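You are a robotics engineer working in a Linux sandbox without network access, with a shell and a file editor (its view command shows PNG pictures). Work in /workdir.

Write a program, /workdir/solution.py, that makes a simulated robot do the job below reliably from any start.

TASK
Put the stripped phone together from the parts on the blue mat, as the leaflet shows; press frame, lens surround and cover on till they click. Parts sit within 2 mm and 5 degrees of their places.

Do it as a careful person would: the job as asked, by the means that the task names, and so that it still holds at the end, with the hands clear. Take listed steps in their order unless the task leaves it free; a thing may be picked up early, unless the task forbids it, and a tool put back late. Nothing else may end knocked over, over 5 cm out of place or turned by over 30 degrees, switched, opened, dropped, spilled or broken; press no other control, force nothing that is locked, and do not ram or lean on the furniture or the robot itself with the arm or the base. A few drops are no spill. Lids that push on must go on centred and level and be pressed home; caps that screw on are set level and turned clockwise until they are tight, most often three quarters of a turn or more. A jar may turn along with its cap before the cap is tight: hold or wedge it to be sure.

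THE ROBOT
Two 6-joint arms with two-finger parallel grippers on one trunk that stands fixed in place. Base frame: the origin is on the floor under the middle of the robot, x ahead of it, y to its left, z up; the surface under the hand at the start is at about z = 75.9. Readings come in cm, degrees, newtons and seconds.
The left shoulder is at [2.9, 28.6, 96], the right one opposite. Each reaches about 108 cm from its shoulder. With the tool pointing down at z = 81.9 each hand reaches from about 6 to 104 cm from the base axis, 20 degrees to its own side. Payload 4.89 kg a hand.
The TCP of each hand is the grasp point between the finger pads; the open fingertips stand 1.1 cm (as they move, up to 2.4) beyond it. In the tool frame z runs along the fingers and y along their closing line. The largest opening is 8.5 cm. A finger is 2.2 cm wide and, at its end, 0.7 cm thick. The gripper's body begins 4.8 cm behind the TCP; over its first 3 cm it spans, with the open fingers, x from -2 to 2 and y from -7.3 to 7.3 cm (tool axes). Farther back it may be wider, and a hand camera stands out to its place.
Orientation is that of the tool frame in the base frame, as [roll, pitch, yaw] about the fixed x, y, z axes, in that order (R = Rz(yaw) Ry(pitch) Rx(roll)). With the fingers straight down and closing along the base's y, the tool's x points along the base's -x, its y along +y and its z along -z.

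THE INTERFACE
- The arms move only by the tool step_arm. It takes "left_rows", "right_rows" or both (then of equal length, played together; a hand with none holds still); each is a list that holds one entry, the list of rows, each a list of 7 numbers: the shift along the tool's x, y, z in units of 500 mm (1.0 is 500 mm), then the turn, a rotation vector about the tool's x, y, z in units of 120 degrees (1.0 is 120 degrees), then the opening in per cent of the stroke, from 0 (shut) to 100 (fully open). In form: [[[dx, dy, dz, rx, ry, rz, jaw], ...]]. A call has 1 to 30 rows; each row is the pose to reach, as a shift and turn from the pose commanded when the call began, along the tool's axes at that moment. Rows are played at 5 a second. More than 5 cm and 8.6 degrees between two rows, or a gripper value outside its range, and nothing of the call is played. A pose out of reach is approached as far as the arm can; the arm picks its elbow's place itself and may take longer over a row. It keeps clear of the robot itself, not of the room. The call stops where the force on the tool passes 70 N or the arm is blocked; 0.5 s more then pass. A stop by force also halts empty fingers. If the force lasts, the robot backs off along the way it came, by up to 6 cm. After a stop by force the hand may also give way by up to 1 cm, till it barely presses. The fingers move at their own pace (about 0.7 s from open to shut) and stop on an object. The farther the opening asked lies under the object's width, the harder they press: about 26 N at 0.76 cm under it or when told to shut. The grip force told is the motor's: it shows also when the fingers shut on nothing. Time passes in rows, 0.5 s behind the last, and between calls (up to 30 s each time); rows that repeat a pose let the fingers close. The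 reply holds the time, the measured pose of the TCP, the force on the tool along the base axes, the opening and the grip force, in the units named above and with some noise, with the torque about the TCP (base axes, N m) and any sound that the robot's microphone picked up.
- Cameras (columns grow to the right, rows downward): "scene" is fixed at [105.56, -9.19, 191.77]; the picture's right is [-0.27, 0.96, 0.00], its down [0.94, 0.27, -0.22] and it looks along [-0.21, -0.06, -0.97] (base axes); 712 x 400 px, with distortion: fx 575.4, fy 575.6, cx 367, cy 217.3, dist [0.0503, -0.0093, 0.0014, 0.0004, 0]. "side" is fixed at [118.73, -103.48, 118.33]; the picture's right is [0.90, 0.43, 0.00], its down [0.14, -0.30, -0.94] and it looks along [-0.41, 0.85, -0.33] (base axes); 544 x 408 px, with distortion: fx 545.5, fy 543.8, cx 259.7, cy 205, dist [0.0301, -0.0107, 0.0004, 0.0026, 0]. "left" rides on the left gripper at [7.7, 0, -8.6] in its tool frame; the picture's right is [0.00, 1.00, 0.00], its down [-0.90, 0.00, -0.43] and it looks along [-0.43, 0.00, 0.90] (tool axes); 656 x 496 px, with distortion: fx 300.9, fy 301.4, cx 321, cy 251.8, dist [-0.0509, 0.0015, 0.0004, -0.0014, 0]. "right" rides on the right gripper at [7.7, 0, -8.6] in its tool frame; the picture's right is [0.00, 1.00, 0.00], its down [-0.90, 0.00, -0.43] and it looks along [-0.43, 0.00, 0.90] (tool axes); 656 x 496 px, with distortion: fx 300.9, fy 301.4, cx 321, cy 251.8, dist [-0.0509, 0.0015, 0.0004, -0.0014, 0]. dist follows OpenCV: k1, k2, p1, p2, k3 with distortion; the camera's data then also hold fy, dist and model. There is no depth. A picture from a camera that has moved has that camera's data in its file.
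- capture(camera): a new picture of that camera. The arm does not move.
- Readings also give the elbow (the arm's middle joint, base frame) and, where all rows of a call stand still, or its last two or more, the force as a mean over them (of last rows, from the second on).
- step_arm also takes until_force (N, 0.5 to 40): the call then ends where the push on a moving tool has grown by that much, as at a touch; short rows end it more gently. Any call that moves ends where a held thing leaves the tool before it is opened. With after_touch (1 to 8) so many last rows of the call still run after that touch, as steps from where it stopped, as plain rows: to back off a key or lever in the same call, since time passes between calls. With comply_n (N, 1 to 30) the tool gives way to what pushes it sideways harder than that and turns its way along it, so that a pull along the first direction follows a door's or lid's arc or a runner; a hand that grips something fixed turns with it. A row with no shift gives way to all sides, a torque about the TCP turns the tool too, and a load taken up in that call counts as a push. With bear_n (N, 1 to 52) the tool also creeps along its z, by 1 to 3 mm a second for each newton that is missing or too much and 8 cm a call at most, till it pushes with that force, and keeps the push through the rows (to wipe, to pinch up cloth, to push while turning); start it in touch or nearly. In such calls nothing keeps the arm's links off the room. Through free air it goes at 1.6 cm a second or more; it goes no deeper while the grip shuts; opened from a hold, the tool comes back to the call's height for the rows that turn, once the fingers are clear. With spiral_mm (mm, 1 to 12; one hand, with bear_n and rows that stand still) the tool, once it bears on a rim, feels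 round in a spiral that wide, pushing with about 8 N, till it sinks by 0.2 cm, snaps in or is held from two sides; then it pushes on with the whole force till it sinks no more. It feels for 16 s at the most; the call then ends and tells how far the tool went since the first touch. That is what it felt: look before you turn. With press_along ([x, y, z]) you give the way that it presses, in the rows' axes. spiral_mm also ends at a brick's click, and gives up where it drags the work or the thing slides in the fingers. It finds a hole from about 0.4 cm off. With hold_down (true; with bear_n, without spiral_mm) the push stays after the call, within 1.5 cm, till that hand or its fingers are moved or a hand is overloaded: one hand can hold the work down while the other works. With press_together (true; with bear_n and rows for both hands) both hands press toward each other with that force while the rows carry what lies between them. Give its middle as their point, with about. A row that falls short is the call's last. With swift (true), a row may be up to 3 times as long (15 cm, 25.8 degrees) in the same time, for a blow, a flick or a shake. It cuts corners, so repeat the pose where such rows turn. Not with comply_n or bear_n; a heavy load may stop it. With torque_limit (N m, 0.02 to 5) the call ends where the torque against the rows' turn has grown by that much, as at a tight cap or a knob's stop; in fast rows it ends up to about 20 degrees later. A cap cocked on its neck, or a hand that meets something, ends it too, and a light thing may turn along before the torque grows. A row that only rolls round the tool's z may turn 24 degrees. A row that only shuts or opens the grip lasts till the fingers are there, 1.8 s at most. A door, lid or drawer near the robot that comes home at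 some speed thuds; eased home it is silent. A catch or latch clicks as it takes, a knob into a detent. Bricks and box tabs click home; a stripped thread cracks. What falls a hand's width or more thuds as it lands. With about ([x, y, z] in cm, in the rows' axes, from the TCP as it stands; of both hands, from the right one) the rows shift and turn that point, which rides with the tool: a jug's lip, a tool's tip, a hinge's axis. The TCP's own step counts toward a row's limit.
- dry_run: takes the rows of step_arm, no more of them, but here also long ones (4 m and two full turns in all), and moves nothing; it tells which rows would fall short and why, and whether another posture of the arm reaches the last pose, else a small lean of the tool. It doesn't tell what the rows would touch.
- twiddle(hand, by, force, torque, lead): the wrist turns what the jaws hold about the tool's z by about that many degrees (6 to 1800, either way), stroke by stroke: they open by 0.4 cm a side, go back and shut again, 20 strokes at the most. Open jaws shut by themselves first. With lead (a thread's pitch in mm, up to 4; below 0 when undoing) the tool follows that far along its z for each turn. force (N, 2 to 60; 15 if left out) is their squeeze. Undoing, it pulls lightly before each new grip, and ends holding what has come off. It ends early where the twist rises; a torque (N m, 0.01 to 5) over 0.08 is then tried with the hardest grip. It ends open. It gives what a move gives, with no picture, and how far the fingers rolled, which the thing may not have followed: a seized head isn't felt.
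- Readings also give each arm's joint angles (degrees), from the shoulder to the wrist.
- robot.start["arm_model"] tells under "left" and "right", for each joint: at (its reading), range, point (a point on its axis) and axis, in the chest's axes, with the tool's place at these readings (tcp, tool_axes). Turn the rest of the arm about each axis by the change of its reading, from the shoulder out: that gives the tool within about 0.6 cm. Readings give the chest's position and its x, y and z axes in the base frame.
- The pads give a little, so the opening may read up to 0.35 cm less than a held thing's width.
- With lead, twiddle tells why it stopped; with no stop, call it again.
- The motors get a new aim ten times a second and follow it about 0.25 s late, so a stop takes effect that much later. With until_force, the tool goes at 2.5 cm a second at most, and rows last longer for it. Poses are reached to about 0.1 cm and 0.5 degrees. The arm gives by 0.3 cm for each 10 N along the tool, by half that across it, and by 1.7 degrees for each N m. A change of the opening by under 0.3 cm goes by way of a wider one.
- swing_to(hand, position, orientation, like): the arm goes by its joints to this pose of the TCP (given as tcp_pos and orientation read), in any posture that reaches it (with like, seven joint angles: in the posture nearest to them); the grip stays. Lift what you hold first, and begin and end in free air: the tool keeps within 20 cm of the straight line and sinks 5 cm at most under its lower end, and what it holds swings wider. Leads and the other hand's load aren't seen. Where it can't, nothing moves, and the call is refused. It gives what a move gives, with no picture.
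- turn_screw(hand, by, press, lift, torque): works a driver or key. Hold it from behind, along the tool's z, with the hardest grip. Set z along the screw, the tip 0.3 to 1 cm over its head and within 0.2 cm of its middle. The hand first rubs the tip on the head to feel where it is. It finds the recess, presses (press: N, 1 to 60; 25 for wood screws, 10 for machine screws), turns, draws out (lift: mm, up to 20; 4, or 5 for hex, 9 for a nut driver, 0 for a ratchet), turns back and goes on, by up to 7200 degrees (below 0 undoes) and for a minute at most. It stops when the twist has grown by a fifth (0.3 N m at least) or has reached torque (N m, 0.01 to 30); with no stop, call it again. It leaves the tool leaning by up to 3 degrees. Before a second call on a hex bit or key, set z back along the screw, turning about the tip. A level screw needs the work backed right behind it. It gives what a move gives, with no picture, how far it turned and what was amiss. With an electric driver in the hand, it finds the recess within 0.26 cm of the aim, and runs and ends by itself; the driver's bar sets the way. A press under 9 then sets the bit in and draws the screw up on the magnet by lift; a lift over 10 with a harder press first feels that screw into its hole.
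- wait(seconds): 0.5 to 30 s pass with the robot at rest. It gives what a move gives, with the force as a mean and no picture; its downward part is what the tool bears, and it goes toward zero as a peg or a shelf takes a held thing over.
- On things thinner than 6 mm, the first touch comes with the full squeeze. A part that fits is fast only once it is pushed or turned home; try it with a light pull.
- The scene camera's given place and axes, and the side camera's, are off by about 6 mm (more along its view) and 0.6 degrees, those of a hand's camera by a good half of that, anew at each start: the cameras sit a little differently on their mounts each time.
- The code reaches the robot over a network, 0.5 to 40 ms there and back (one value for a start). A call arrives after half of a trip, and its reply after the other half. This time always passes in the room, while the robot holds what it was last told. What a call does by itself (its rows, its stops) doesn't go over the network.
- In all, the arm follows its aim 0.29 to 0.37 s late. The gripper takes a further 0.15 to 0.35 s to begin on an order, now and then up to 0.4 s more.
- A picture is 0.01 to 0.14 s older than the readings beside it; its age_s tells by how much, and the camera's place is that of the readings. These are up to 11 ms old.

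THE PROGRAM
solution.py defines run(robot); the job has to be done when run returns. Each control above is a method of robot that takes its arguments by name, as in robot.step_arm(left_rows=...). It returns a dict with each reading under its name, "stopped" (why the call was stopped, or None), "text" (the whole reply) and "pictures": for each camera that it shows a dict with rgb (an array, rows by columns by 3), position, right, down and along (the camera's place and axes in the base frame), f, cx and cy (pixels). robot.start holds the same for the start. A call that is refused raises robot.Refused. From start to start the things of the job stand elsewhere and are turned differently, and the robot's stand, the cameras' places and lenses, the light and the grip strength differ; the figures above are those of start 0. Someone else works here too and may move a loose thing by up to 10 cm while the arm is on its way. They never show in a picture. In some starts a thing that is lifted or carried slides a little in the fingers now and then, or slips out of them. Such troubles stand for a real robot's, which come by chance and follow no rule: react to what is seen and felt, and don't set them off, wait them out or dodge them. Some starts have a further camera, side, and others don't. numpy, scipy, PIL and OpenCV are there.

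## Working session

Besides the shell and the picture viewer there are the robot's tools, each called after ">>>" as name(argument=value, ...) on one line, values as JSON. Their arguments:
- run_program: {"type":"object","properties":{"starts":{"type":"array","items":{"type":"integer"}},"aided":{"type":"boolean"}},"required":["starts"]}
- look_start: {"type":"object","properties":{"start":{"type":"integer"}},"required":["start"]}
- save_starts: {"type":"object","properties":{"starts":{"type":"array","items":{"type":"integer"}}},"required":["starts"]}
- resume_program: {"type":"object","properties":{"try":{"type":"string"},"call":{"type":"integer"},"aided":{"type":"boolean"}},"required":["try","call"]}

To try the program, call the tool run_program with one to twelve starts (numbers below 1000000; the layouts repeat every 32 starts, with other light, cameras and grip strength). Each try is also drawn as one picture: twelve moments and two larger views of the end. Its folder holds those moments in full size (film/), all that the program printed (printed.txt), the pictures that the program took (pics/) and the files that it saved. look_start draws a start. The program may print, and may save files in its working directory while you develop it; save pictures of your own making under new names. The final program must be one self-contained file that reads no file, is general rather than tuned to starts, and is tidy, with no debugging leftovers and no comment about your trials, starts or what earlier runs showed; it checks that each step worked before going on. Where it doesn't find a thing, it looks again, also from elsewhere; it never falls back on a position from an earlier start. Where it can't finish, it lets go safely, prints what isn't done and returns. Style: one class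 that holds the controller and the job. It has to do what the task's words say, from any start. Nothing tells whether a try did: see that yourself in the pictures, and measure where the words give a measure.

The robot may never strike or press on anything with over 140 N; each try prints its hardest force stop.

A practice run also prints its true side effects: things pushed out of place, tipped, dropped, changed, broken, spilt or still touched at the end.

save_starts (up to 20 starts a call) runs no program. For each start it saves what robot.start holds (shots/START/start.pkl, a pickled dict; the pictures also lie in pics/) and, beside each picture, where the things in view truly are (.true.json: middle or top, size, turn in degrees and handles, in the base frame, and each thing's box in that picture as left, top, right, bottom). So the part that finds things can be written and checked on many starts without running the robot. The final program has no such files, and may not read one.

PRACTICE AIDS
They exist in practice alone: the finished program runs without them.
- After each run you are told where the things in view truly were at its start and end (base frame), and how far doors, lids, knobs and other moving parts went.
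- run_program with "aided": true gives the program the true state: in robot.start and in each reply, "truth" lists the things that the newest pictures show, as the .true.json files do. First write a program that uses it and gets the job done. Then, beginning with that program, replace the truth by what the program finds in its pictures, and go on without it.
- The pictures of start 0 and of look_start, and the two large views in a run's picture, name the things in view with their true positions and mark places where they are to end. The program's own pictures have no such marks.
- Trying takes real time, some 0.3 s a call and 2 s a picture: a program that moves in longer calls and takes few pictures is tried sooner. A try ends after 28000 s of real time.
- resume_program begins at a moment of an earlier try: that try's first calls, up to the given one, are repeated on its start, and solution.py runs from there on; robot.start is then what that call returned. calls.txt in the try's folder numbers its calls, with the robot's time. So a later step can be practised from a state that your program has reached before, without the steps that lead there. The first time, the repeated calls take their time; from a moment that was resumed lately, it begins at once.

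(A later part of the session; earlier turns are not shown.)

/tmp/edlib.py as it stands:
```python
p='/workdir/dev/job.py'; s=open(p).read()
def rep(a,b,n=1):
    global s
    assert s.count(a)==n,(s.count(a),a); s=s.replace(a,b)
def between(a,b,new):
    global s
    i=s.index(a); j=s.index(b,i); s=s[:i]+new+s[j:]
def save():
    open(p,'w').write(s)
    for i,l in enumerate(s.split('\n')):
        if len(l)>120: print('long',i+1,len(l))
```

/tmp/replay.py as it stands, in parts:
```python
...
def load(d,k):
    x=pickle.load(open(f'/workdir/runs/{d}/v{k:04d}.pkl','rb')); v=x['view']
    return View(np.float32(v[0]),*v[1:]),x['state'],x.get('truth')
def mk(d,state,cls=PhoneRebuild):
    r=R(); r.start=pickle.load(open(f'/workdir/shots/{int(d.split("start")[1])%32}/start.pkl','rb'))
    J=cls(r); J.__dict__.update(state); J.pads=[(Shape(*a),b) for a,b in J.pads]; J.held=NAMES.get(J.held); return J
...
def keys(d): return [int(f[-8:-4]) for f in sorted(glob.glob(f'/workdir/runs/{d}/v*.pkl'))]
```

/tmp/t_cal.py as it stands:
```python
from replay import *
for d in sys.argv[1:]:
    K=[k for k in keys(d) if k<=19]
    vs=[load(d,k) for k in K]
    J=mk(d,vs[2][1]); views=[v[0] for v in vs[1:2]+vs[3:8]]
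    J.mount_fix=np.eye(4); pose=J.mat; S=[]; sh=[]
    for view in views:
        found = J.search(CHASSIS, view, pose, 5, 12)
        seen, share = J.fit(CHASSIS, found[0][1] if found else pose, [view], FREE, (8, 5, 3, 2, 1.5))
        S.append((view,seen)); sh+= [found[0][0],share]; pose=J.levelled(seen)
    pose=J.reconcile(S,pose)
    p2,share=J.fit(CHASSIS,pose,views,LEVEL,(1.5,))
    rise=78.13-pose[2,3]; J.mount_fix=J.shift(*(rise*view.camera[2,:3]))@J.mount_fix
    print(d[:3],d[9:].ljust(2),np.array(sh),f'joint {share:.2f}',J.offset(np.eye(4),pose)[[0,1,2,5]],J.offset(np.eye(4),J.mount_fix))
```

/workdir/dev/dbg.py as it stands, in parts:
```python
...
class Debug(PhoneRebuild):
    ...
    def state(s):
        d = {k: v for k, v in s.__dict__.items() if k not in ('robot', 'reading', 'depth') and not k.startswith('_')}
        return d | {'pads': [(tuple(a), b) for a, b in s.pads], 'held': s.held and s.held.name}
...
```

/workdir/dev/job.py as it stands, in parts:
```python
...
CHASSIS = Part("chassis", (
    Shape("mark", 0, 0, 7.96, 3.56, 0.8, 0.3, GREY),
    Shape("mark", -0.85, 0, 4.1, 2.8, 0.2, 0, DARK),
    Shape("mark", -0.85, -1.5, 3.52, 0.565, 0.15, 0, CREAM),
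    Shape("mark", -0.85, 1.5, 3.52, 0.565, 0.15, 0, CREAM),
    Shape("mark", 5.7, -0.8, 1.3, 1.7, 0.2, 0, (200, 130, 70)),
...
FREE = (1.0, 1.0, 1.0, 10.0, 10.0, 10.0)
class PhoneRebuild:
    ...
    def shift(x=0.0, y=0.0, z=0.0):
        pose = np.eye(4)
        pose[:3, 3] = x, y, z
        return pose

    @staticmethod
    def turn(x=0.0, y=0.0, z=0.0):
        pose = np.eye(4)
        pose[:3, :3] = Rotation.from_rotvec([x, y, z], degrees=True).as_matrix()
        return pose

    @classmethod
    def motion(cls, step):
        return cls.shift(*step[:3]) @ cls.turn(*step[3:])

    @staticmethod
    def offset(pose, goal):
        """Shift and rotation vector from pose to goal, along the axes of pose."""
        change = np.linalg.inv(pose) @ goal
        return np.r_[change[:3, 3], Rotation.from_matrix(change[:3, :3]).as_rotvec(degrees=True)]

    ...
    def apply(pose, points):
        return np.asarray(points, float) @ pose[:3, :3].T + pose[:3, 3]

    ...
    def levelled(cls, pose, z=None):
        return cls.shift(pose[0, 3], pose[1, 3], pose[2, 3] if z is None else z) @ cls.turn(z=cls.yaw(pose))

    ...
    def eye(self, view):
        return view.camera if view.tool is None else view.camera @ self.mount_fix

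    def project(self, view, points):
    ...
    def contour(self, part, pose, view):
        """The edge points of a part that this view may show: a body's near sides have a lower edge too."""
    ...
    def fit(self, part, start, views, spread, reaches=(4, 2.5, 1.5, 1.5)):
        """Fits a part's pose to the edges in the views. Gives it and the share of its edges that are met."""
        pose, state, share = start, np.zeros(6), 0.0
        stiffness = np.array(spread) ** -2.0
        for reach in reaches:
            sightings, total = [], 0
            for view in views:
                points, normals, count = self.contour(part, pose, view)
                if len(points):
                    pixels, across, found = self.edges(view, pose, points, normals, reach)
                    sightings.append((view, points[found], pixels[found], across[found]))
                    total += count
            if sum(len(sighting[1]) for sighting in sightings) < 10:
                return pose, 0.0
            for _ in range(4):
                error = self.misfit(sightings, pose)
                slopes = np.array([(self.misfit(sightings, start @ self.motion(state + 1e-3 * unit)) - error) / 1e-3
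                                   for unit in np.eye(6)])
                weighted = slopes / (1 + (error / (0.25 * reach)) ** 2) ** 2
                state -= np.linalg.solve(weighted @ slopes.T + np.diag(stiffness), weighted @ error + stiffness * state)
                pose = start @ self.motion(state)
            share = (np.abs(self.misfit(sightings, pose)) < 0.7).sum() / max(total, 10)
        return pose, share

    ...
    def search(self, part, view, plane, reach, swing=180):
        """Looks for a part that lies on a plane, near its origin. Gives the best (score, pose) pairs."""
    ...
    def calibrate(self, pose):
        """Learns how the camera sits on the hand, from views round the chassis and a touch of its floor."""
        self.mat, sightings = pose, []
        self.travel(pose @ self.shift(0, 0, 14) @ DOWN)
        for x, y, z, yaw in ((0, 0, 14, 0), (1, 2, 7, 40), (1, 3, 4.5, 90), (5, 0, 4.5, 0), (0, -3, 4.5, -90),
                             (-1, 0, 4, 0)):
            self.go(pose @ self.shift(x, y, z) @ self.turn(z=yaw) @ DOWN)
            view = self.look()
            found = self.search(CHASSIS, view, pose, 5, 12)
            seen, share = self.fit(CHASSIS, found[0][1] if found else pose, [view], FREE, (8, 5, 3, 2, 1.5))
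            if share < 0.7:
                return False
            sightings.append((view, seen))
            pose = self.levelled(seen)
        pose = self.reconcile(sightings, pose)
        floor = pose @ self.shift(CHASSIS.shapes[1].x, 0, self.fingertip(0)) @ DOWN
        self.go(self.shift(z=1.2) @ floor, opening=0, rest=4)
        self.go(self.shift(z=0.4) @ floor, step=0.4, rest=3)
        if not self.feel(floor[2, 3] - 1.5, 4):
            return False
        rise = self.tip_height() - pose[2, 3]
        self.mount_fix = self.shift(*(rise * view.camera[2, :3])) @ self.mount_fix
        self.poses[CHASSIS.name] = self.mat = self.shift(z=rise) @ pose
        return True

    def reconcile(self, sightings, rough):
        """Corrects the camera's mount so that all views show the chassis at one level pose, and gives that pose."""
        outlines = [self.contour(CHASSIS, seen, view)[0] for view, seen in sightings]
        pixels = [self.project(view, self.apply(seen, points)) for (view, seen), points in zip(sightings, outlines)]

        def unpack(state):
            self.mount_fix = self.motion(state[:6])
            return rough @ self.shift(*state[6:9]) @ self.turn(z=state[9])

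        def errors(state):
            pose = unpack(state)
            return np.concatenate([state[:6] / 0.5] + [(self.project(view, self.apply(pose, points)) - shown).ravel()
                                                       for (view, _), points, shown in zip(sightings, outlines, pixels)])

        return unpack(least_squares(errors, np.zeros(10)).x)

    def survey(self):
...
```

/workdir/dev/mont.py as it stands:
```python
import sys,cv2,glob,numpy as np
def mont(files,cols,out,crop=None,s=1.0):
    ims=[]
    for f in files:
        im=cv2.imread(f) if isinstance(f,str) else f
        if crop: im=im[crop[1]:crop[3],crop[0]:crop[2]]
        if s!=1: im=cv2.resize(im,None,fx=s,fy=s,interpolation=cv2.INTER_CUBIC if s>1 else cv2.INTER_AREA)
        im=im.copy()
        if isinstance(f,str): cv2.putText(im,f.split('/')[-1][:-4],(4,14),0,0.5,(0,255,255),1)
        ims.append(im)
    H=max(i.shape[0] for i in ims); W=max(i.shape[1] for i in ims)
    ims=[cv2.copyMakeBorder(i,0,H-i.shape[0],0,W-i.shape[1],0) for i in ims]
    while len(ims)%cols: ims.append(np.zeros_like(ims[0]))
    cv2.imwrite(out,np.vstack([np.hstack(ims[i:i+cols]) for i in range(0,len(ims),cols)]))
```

```bash
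cd /tmp; cat > ed2.py <<'EOF'
exec(open('/tmp/edlib.py').read())
rep("            for _ in range(4):\n                error = self.misfit","            for tolerance in reach * np.array([1, 0.5, 0.3, 0.25]):\n                error = self.misfit")
rep("(error / (0.25 * reach)) ** 2","(error / tolerance) ** 2")
between("        def errors(state):","        return unpack(least",'''        def errors(state):
            pose = unpack(state)
            misses = [self.project(view, self.apply(pose, points)) - shown
                      for (view, _), points, shown in zip(sightings, outlines, pixels)]
            return np.r_[np.vstack(misses).ravel(), 10 * state[:3]]

''')
save()
EOF
python3 ed2.py; python3 t_cal.py $(cd /workdir/runs; ls -d 018_* 019_* | sort -t t -k3 -n)
```

```text
018 0  [0.64 0.99 0.66 0.97 0.61 0.54 0.59 1.   0.6  1.   0.63 0.99] joint 0.76 [77.85  8.97 76.96 -0.36] [ 0.16  0.12 -0.66  0.24 -0.15 -0.11]
019 0  [0.64 0.98 0.65 0.98 0.6  0.98 0.57 1.   0.59 0.99 0.62 0.77] joint 0.89 [77.81  9.02 77.61  0.05] [ 0.15  0.13 -0.71  0.33  0.07 -0.48]
018 1  [0.72 0.99 0.67 0.99 0.69 0.99 0.54 1.   0.65 0.98 0.65 1.  ] joint 0.98 [77.78 18.93 78.88 -0.07] [ 0.17 -0.41  0.6  -0.22 -0.42 -0.07]
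019 2  [0.66 0.81 0.57 0.97 0.61 0.63 0.63 1.   0.65 0.99 0.67 0.74] joint 0.82 [77.81  3.97 76.21 -0.16] [ 0.1   0.21 -0.25  0.12  0.56  0.76]
019 3  [0.64 0.99 0.69 0.97 0.59 0.94 0.6  1.   0.61 0.99 0.64 0.71] joint 0.81 [72.81  8.93 76.64  0.2 ] [-0.21  0.26 -0.52  0.29  0.33 -0.09]
018 5  [0.74 0.99 0.7  0.97 0.68 0.95 0.62 1.   0.68 1.   0.61 0.68] joint 0.88 [72.78 23.91 77.6  -0.07] [-0.09  0.37  0.49  0.06  0.33  0.27]
019 7  [0.76 0.99 0.68 1.   0.61 0.6  0.57 0.67 0.57 0.99 0.62 0.73] joint 0.64 [72.75 13.94 77.37 -0.14] [ 0.32  0.35  0.21  0.93 -0.11  0.44]
019 9  [0.72 0.99 0.68 0.94 0.65 0.98 0.56 1.   0.61 0.94 0.67 0.99] joint 0.94 [82.87 18.99 77.96 -0.01] [-0.22  0.09 -0.4  -0.18  0.04  0.09]
018 10 [0.65 0.99 0.65 0.97 0.6  1.   0.52 1.   0.68 0.99 0.63 0.72] joint 0.91 [82.76  9.02 76.    0.16] [-0.27  0.15 -0.51  0.24  0.23 -0.19]
019 10 [0.64 0.99 0.64 0.97 0.62 0.99 0.53 1.   0.68 1.   0.6  0.76] joint 0.91 [82.76  9.02 76.33  0.01] [-0.26  0.15 -0.52  0.27  0.17 -0.04]
018 12 [0.72 1.   0.66 0.98 0.69 0.99 0.54 1.   0.63 0.98 0.63 0.77] joint 0.90 [77.69 23.98 77.03 -0.13] [-0.42  0.15 -0.16 -0.07  0.47  0.05]
018 13 [0.73 1.   0.63 0.99 0.69 0.99 0.58 1.   0.66 1.   0.65 0.74] joint 0.92 [77.8  23.94 77.53  0.1 ] [ 0.18  0.12  0.53 -0.05  0.16  0.19]
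019 13 [0.73 0.99 0.64 0.97 0.68 0.97 0.58 1.   0.66 1.   0.66 0.74] joint 0.91 [77.8  23.95 78.75  0.18] [ 0.19  0.11  0.53 -0.07  0.18  0.11]
019 14 [0.68 0.96 0.61 0.92 0.68 0.95 0.62 0.98 0.65 0.9  0.6  0.72] joint 0.85 [82.75 14.04 77.15  0.02] [ 0.26  0.4  -0.21  0.08 -0.02  0.16]
018 19 [0.73 0.99 0.61 0.95 0.67 0.94 0.57 1.   0.62 0.98 0.63 0.72] joint 0.85 [72.74 18.99 77.16  0.15] [ 0.17  0.53  0.01  0.51  0.4  -0.23]
019 19 [0.74 0.98 0.6  0.95 0.66 0.95 0.57 1.   0.62 0.99 0.63 0.7 ] joint 0.87 [72.74 18.99 76.75  0.23] [ 0.19  0.51  0.01  0.46  0.37 -0.34]
018 25 [0.74 1.   0.64 0.99 0.65 0.99 0.56 1.   0.63 0.99 0.56 1.  ] joint 0.99 [82.83  3.95 78.7  -0.12] [-0.36 -0.22  0.34  0.06  0.01 -0.06]
019 25 [0.74 0.99 0.64 0.99 0.65 0.98 0.55 1.   0.62 0.95 0.59 0.78] joint 0.92 [82.81  3.95 78.72 -0.33] [-0.37 -0.14  0.31  0.31  0.01  0.14]
```

```bash
cd /tmp; cat > t_cal2.py <<'EOF'
from replay import *
import cv2
from mont import mont
ims=[]
for d,i in (('019_start13',7),('018_start0',4),('019_start7',5),('019_start2',1)):
    K=[k for k in keys(d) if k<=19]
    vs=[load(d,k) for k in K]
    J=mk(d,vs[2][1]); v=vs[i][0]; J.mount_fix=np.eye(4)
    pose=J.levelled(J.fit(CHASSIS,J.search(CHASSIS, vs[1][0], J.mat, 5, 12)[0][1],[vs[1][0]],FREE,(8,5,3,2,1.5))[0])
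    f=J.search(CHASSIS, v, pose, 5, 12)[0][1]
    seen,share=J.fit(CHASSIS,f,[v],FREE,(8,5,3,2,1.5)); print(share,J.offset(f,seen))
    im=v.rgb[...,::-1].astype(np.uint8).copy()
    for p,c in ((f,(0,255,0)),(seen,(0,0,255))):
        for q in J.project(v,J.apply(p,J.contour(CHASSIS,p,v)[0])): cv2.circle(im,tuple(np.rint(q*16).astype(int).tolist()),8,c,-1,cv2.LINE_AA,4)
    ims.append(im)
mont(ims,2,'/tmp/cal.png',s=1.4)
EOF
python3 t_cal2.py
```

```text
1.0 [0.08 0.05 0.02 0.14 0.45 0.  ]
0.9418604651162791 [0.14 0.16 0.06 0.02 0.15 0.02]
1.0 [ 0.24  0.01  0.    0.04 -0.1   0.02]
0.8135313531353136 [-0.   -0.    0.   -0.64  0.93 -0.  ]
```

View /tmp/cal.png

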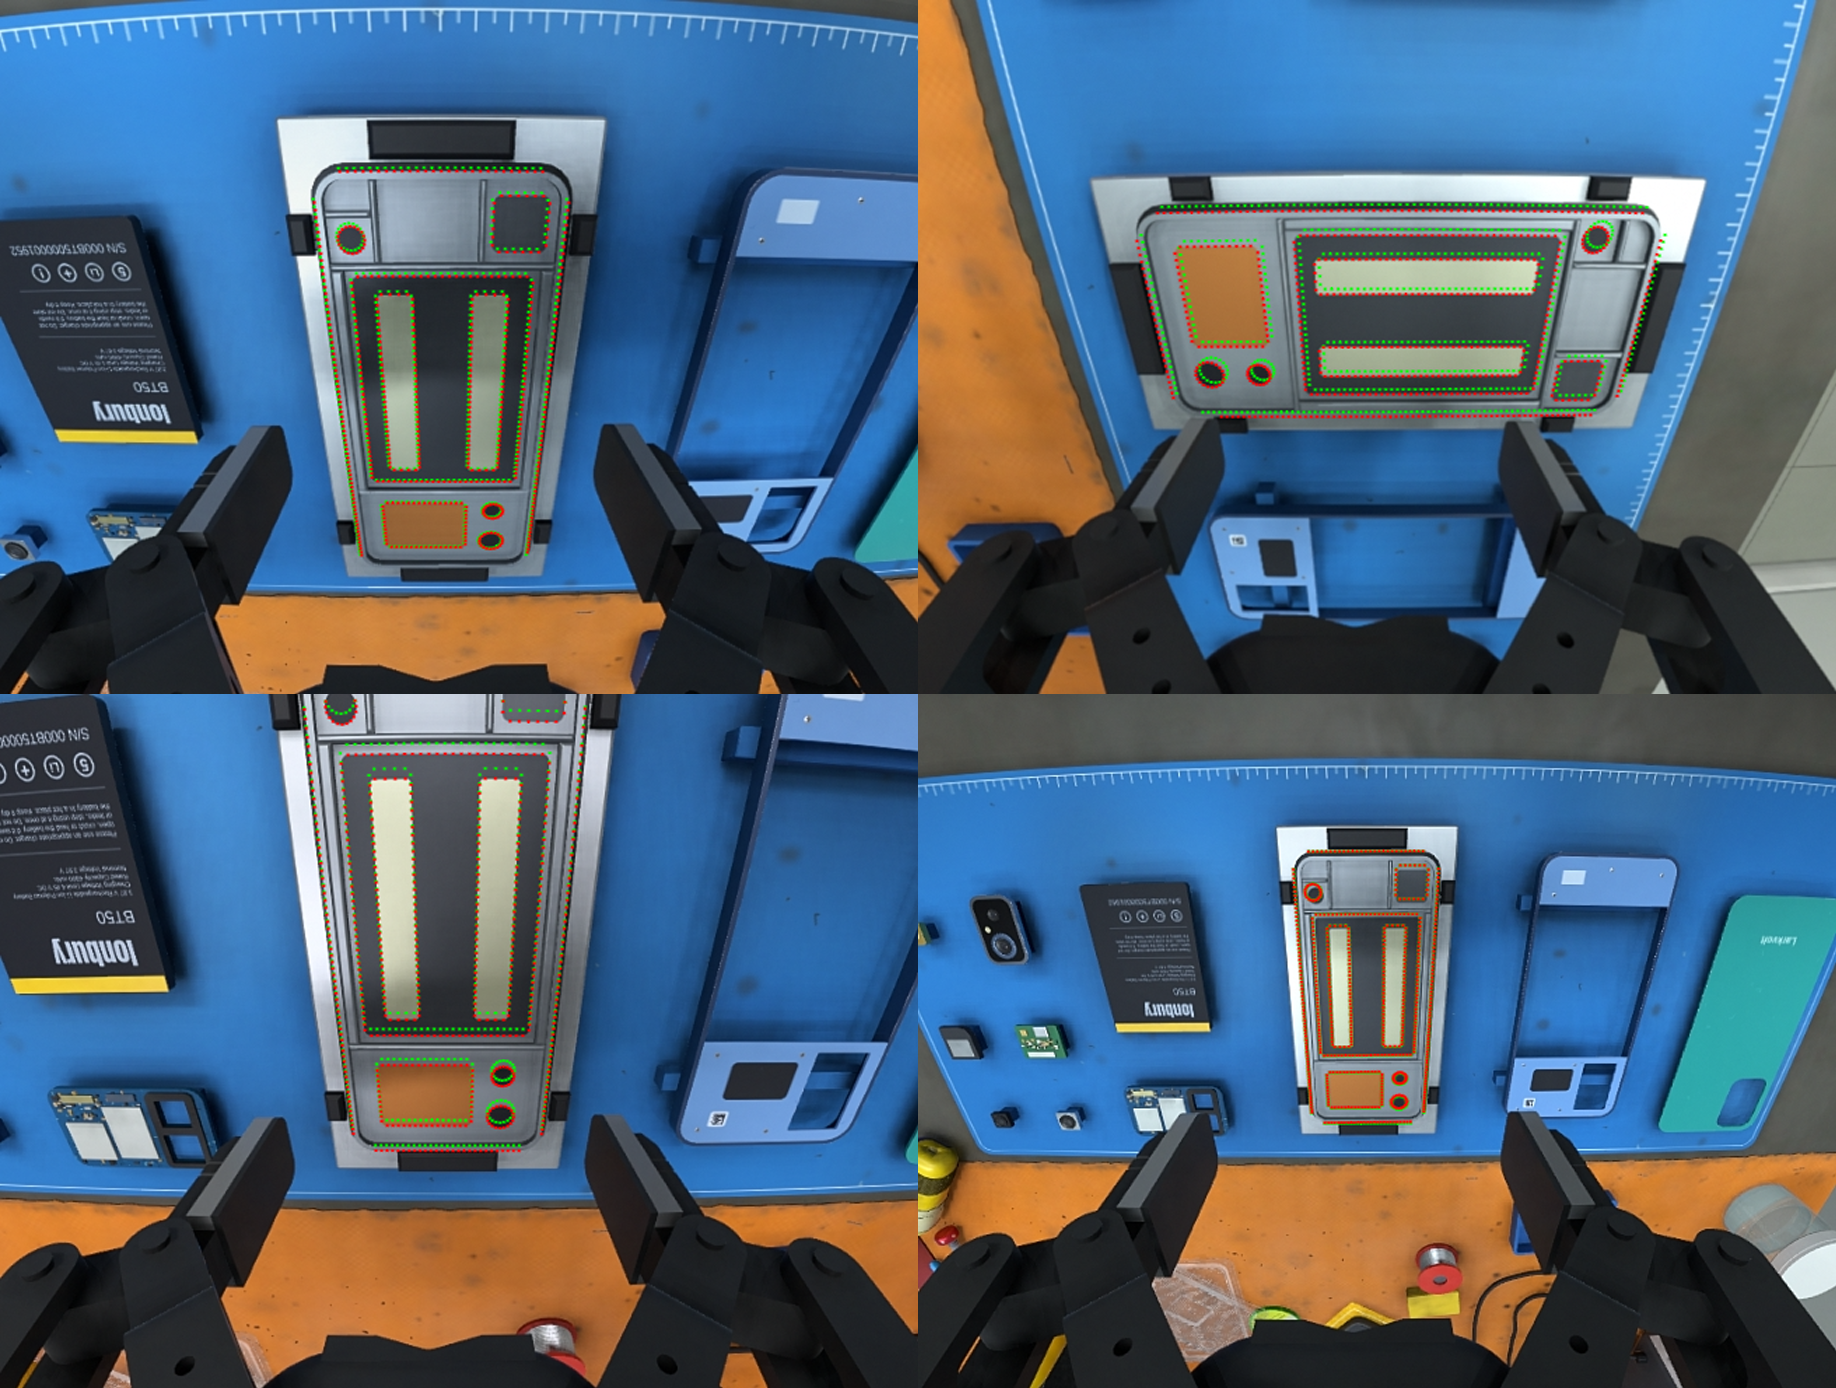

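```bash
cd /tmp; cat > ed3.py <<'EOF'
exec(open('/tmp/edlib.py').read())
rep('''    @classmethod
    def paint''','''    def fit_widely(self, part, rough, views, spread):
        """The best of the fits from several starts round a rough pose: a parallel edge can hold one back."""
        return max((self.fit(part, rough @ self.shift(x, y), views, spread, (6, 4, 2.5, 1.5, 1.5))
                    for x in (0, -0.2, 0.2) for y in (0, -0.2, 0.2)), key=lambda fit: fit[1])

    @classmethod
    def paint''')
rep("self.fit(CHASSIS, found[0][1] if found else pose, [view], FREE, (8, 5, 3, 2, 1.5))","self.fit_widely(CHASSIS, found[0][1] if found else pose, [view], FREE)")
save()
EOF
python3 ed3.py; sed -i 's/J.fit(CHASSIS, found\[0\]\[1\] if found else pose, \[view\], FREE, (8, 5, 3, 2, 1.5))/J.fit_widely(CHASSIS, found[0][1] if found else pose, [view], FREE)/' t_cal.py; time python3 t_cal.py $(cd /workdir/runs; ls -d 018_* 019_* | sort -t t -k3 -n)
```

```text
018 0  [0.64 0.99 0.66 0.98 0.61 0.94 0.56 1.   0.6  1.   0.63 0.99] joint 0.97 [77.83  9.02 77.44 -0.01] [ 0.16  0.   -0.7  -0.08  0.01 -0.43]
019 0  [0.64 0.98 0.65 0.98 0.6  0.98 0.57 1.   0.59 0.99 0.62 0.99] joint 0.97 [77.83  9.02 77.45 -0.01] [ 0.16  0.02 -0.7  -0.03  0.01 -0.42]
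018 1  [0.72 0.99 0.67 0.99 0.69 0.99 0.54 1.   0.65 0.98 0.65 1.  ] joint 0.98 [77.78 18.93 78.88 -0.07] [ 0.17 -0.41  0.6  -0.22 -0.42 -0.07]
019 2  [0.66 0.99 0.66 0.98 0.61 0.98 0.65 1.   0.65 0.99 0.67 1.  ] joint 0.97 [77.82  3.99 77.7  -0.14] [ 0.2   0.1  -0.26 -0.09  0.27  0.49]
019 3  [0.64 0.99 0.69 0.97 0.59 0.94 0.6  1.   0.61 0.99 0.64 0.99] joint 0.96 [72.84  8.92 77.68  0.15] [-0.19  0.08 -0.51 -0.24  0.23 -0.03]
018 5  [0.74 0.99 0.7  0.97 0.68 0.95 0.62 1.   0.68 1.   0.61 1.  ] joint 0.97 [72.8  23.91 78.42 -0.05] [-0.08  0.25  0.49 -0.32  0.28  0.27]
019 7  [0.76 0.99 0.68 1.   0.61 1.   0.63 1.   0.66 0.99 0.62 1.  ] joint 0.99 [72.79 14.01 78.32  0.14] [0.33 0.13 0.06 0.22 0.05 0.31]
019 9  [0.72 0.99 0.68 0.94 0.65 0.98 0.56 1.   0.61 0.94 0.67 0.99] joint 0.94 [82.87 18.99 77.95 -0.01] [-0.22  0.09 -0.4  -0.19  0.04  0.09]
018 10 [0.65 0.99 0.65 0.98 0.6  1.   0.52 1.   0.68 0.99 0.63 1.  ] joint 0.96 [82.79  9.02 77.62  0.15] [-0.25  0.03 -0.51 -0.11  0.17 -0.18]
019 10 [0.64 0.99 0.64 0.98 0.62 0.99 0.53 1.   0.68 1.   0.6  1.  ] joint 0.99 [82.79  9.02 77.62  0.  ] [-0.24  0.03 -0.51 -0.11  0.1  -0.03]
018 12 [0.72 1.   0.66 0.98 0.69 0.99 0.54 1.   0.62 0.98 0.63 1.  ] joint 0.97 [77.72 23.98 77.79 -0.1 ] [-0.4   0.03 -0.15 -0.44  0.41  0.03]
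018 13 [0.73 1.   0.63 0.99 0.69 0.99 0.58 1.   0.66 1.   0.65 1.  ] joint 0.99 [77.82 23.94 78.77  0.03] [ 0.19 -0.    0.54 -0.42  0.1   0.28]
019 13 [0.73 0.99 0.64 0.97 0.68 0.98 0.58 1.   0.66 1.   0.66 1.  ] joint 0.98 [77.82 23.95 78.59  0.11] [ 0.19 -0.    0.54 -0.43  0.14  0.22]
019 14 [0.68 0.96 0.61 0.93 0.68 0.95 0.62 0.98 0.65 0.91 0.6  0.98] joint 0.94 [82.78 14.04 77.74 -0.01] [ 0.27  0.28 -0.2  -0.31 -0.08  0.21]
018 19 [0.73 0.99 0.61 0.96 0.67 0.94 0.57 1.   0.62 0.98 0.63 0.99] joint 0.94 [72.76 18.99 77.77  0.07] [ 0.18  0.4   0.01  0.11  0.33 -0.14]
019 19 [0.74 0.98 0.6  0.95 0.66 0.95 0.57 1.   0.62 0.99 0.63 1.  ] joint 0.96 [72.76 18.99 77.84  0.12] [ 0.19  0.39  0.01  0.07  0.33 -0.21]
018 25 [0.74 1.   0.64 0.99 0.65 0.99 0.56 1.   0.63 0.99 0.56 1.  ] joint 0.99 [82.83  3.95 78.7  -0.12] [-0.36 -0.22  0.34  0.06  0.01 -0.06]
019 25 [0.74 0.99 0.64 0.99 0.65 0.98 0.55 1.   0.62 0.95 0.59 1.  ] joint 0.98 [82.83  3.95 78.7  -0.27] [-0.36 -0.23  0.32  0.03 -0.02  0.09]
real	1m45.456s
user	1m49.899s
sys	0m0.813s
```

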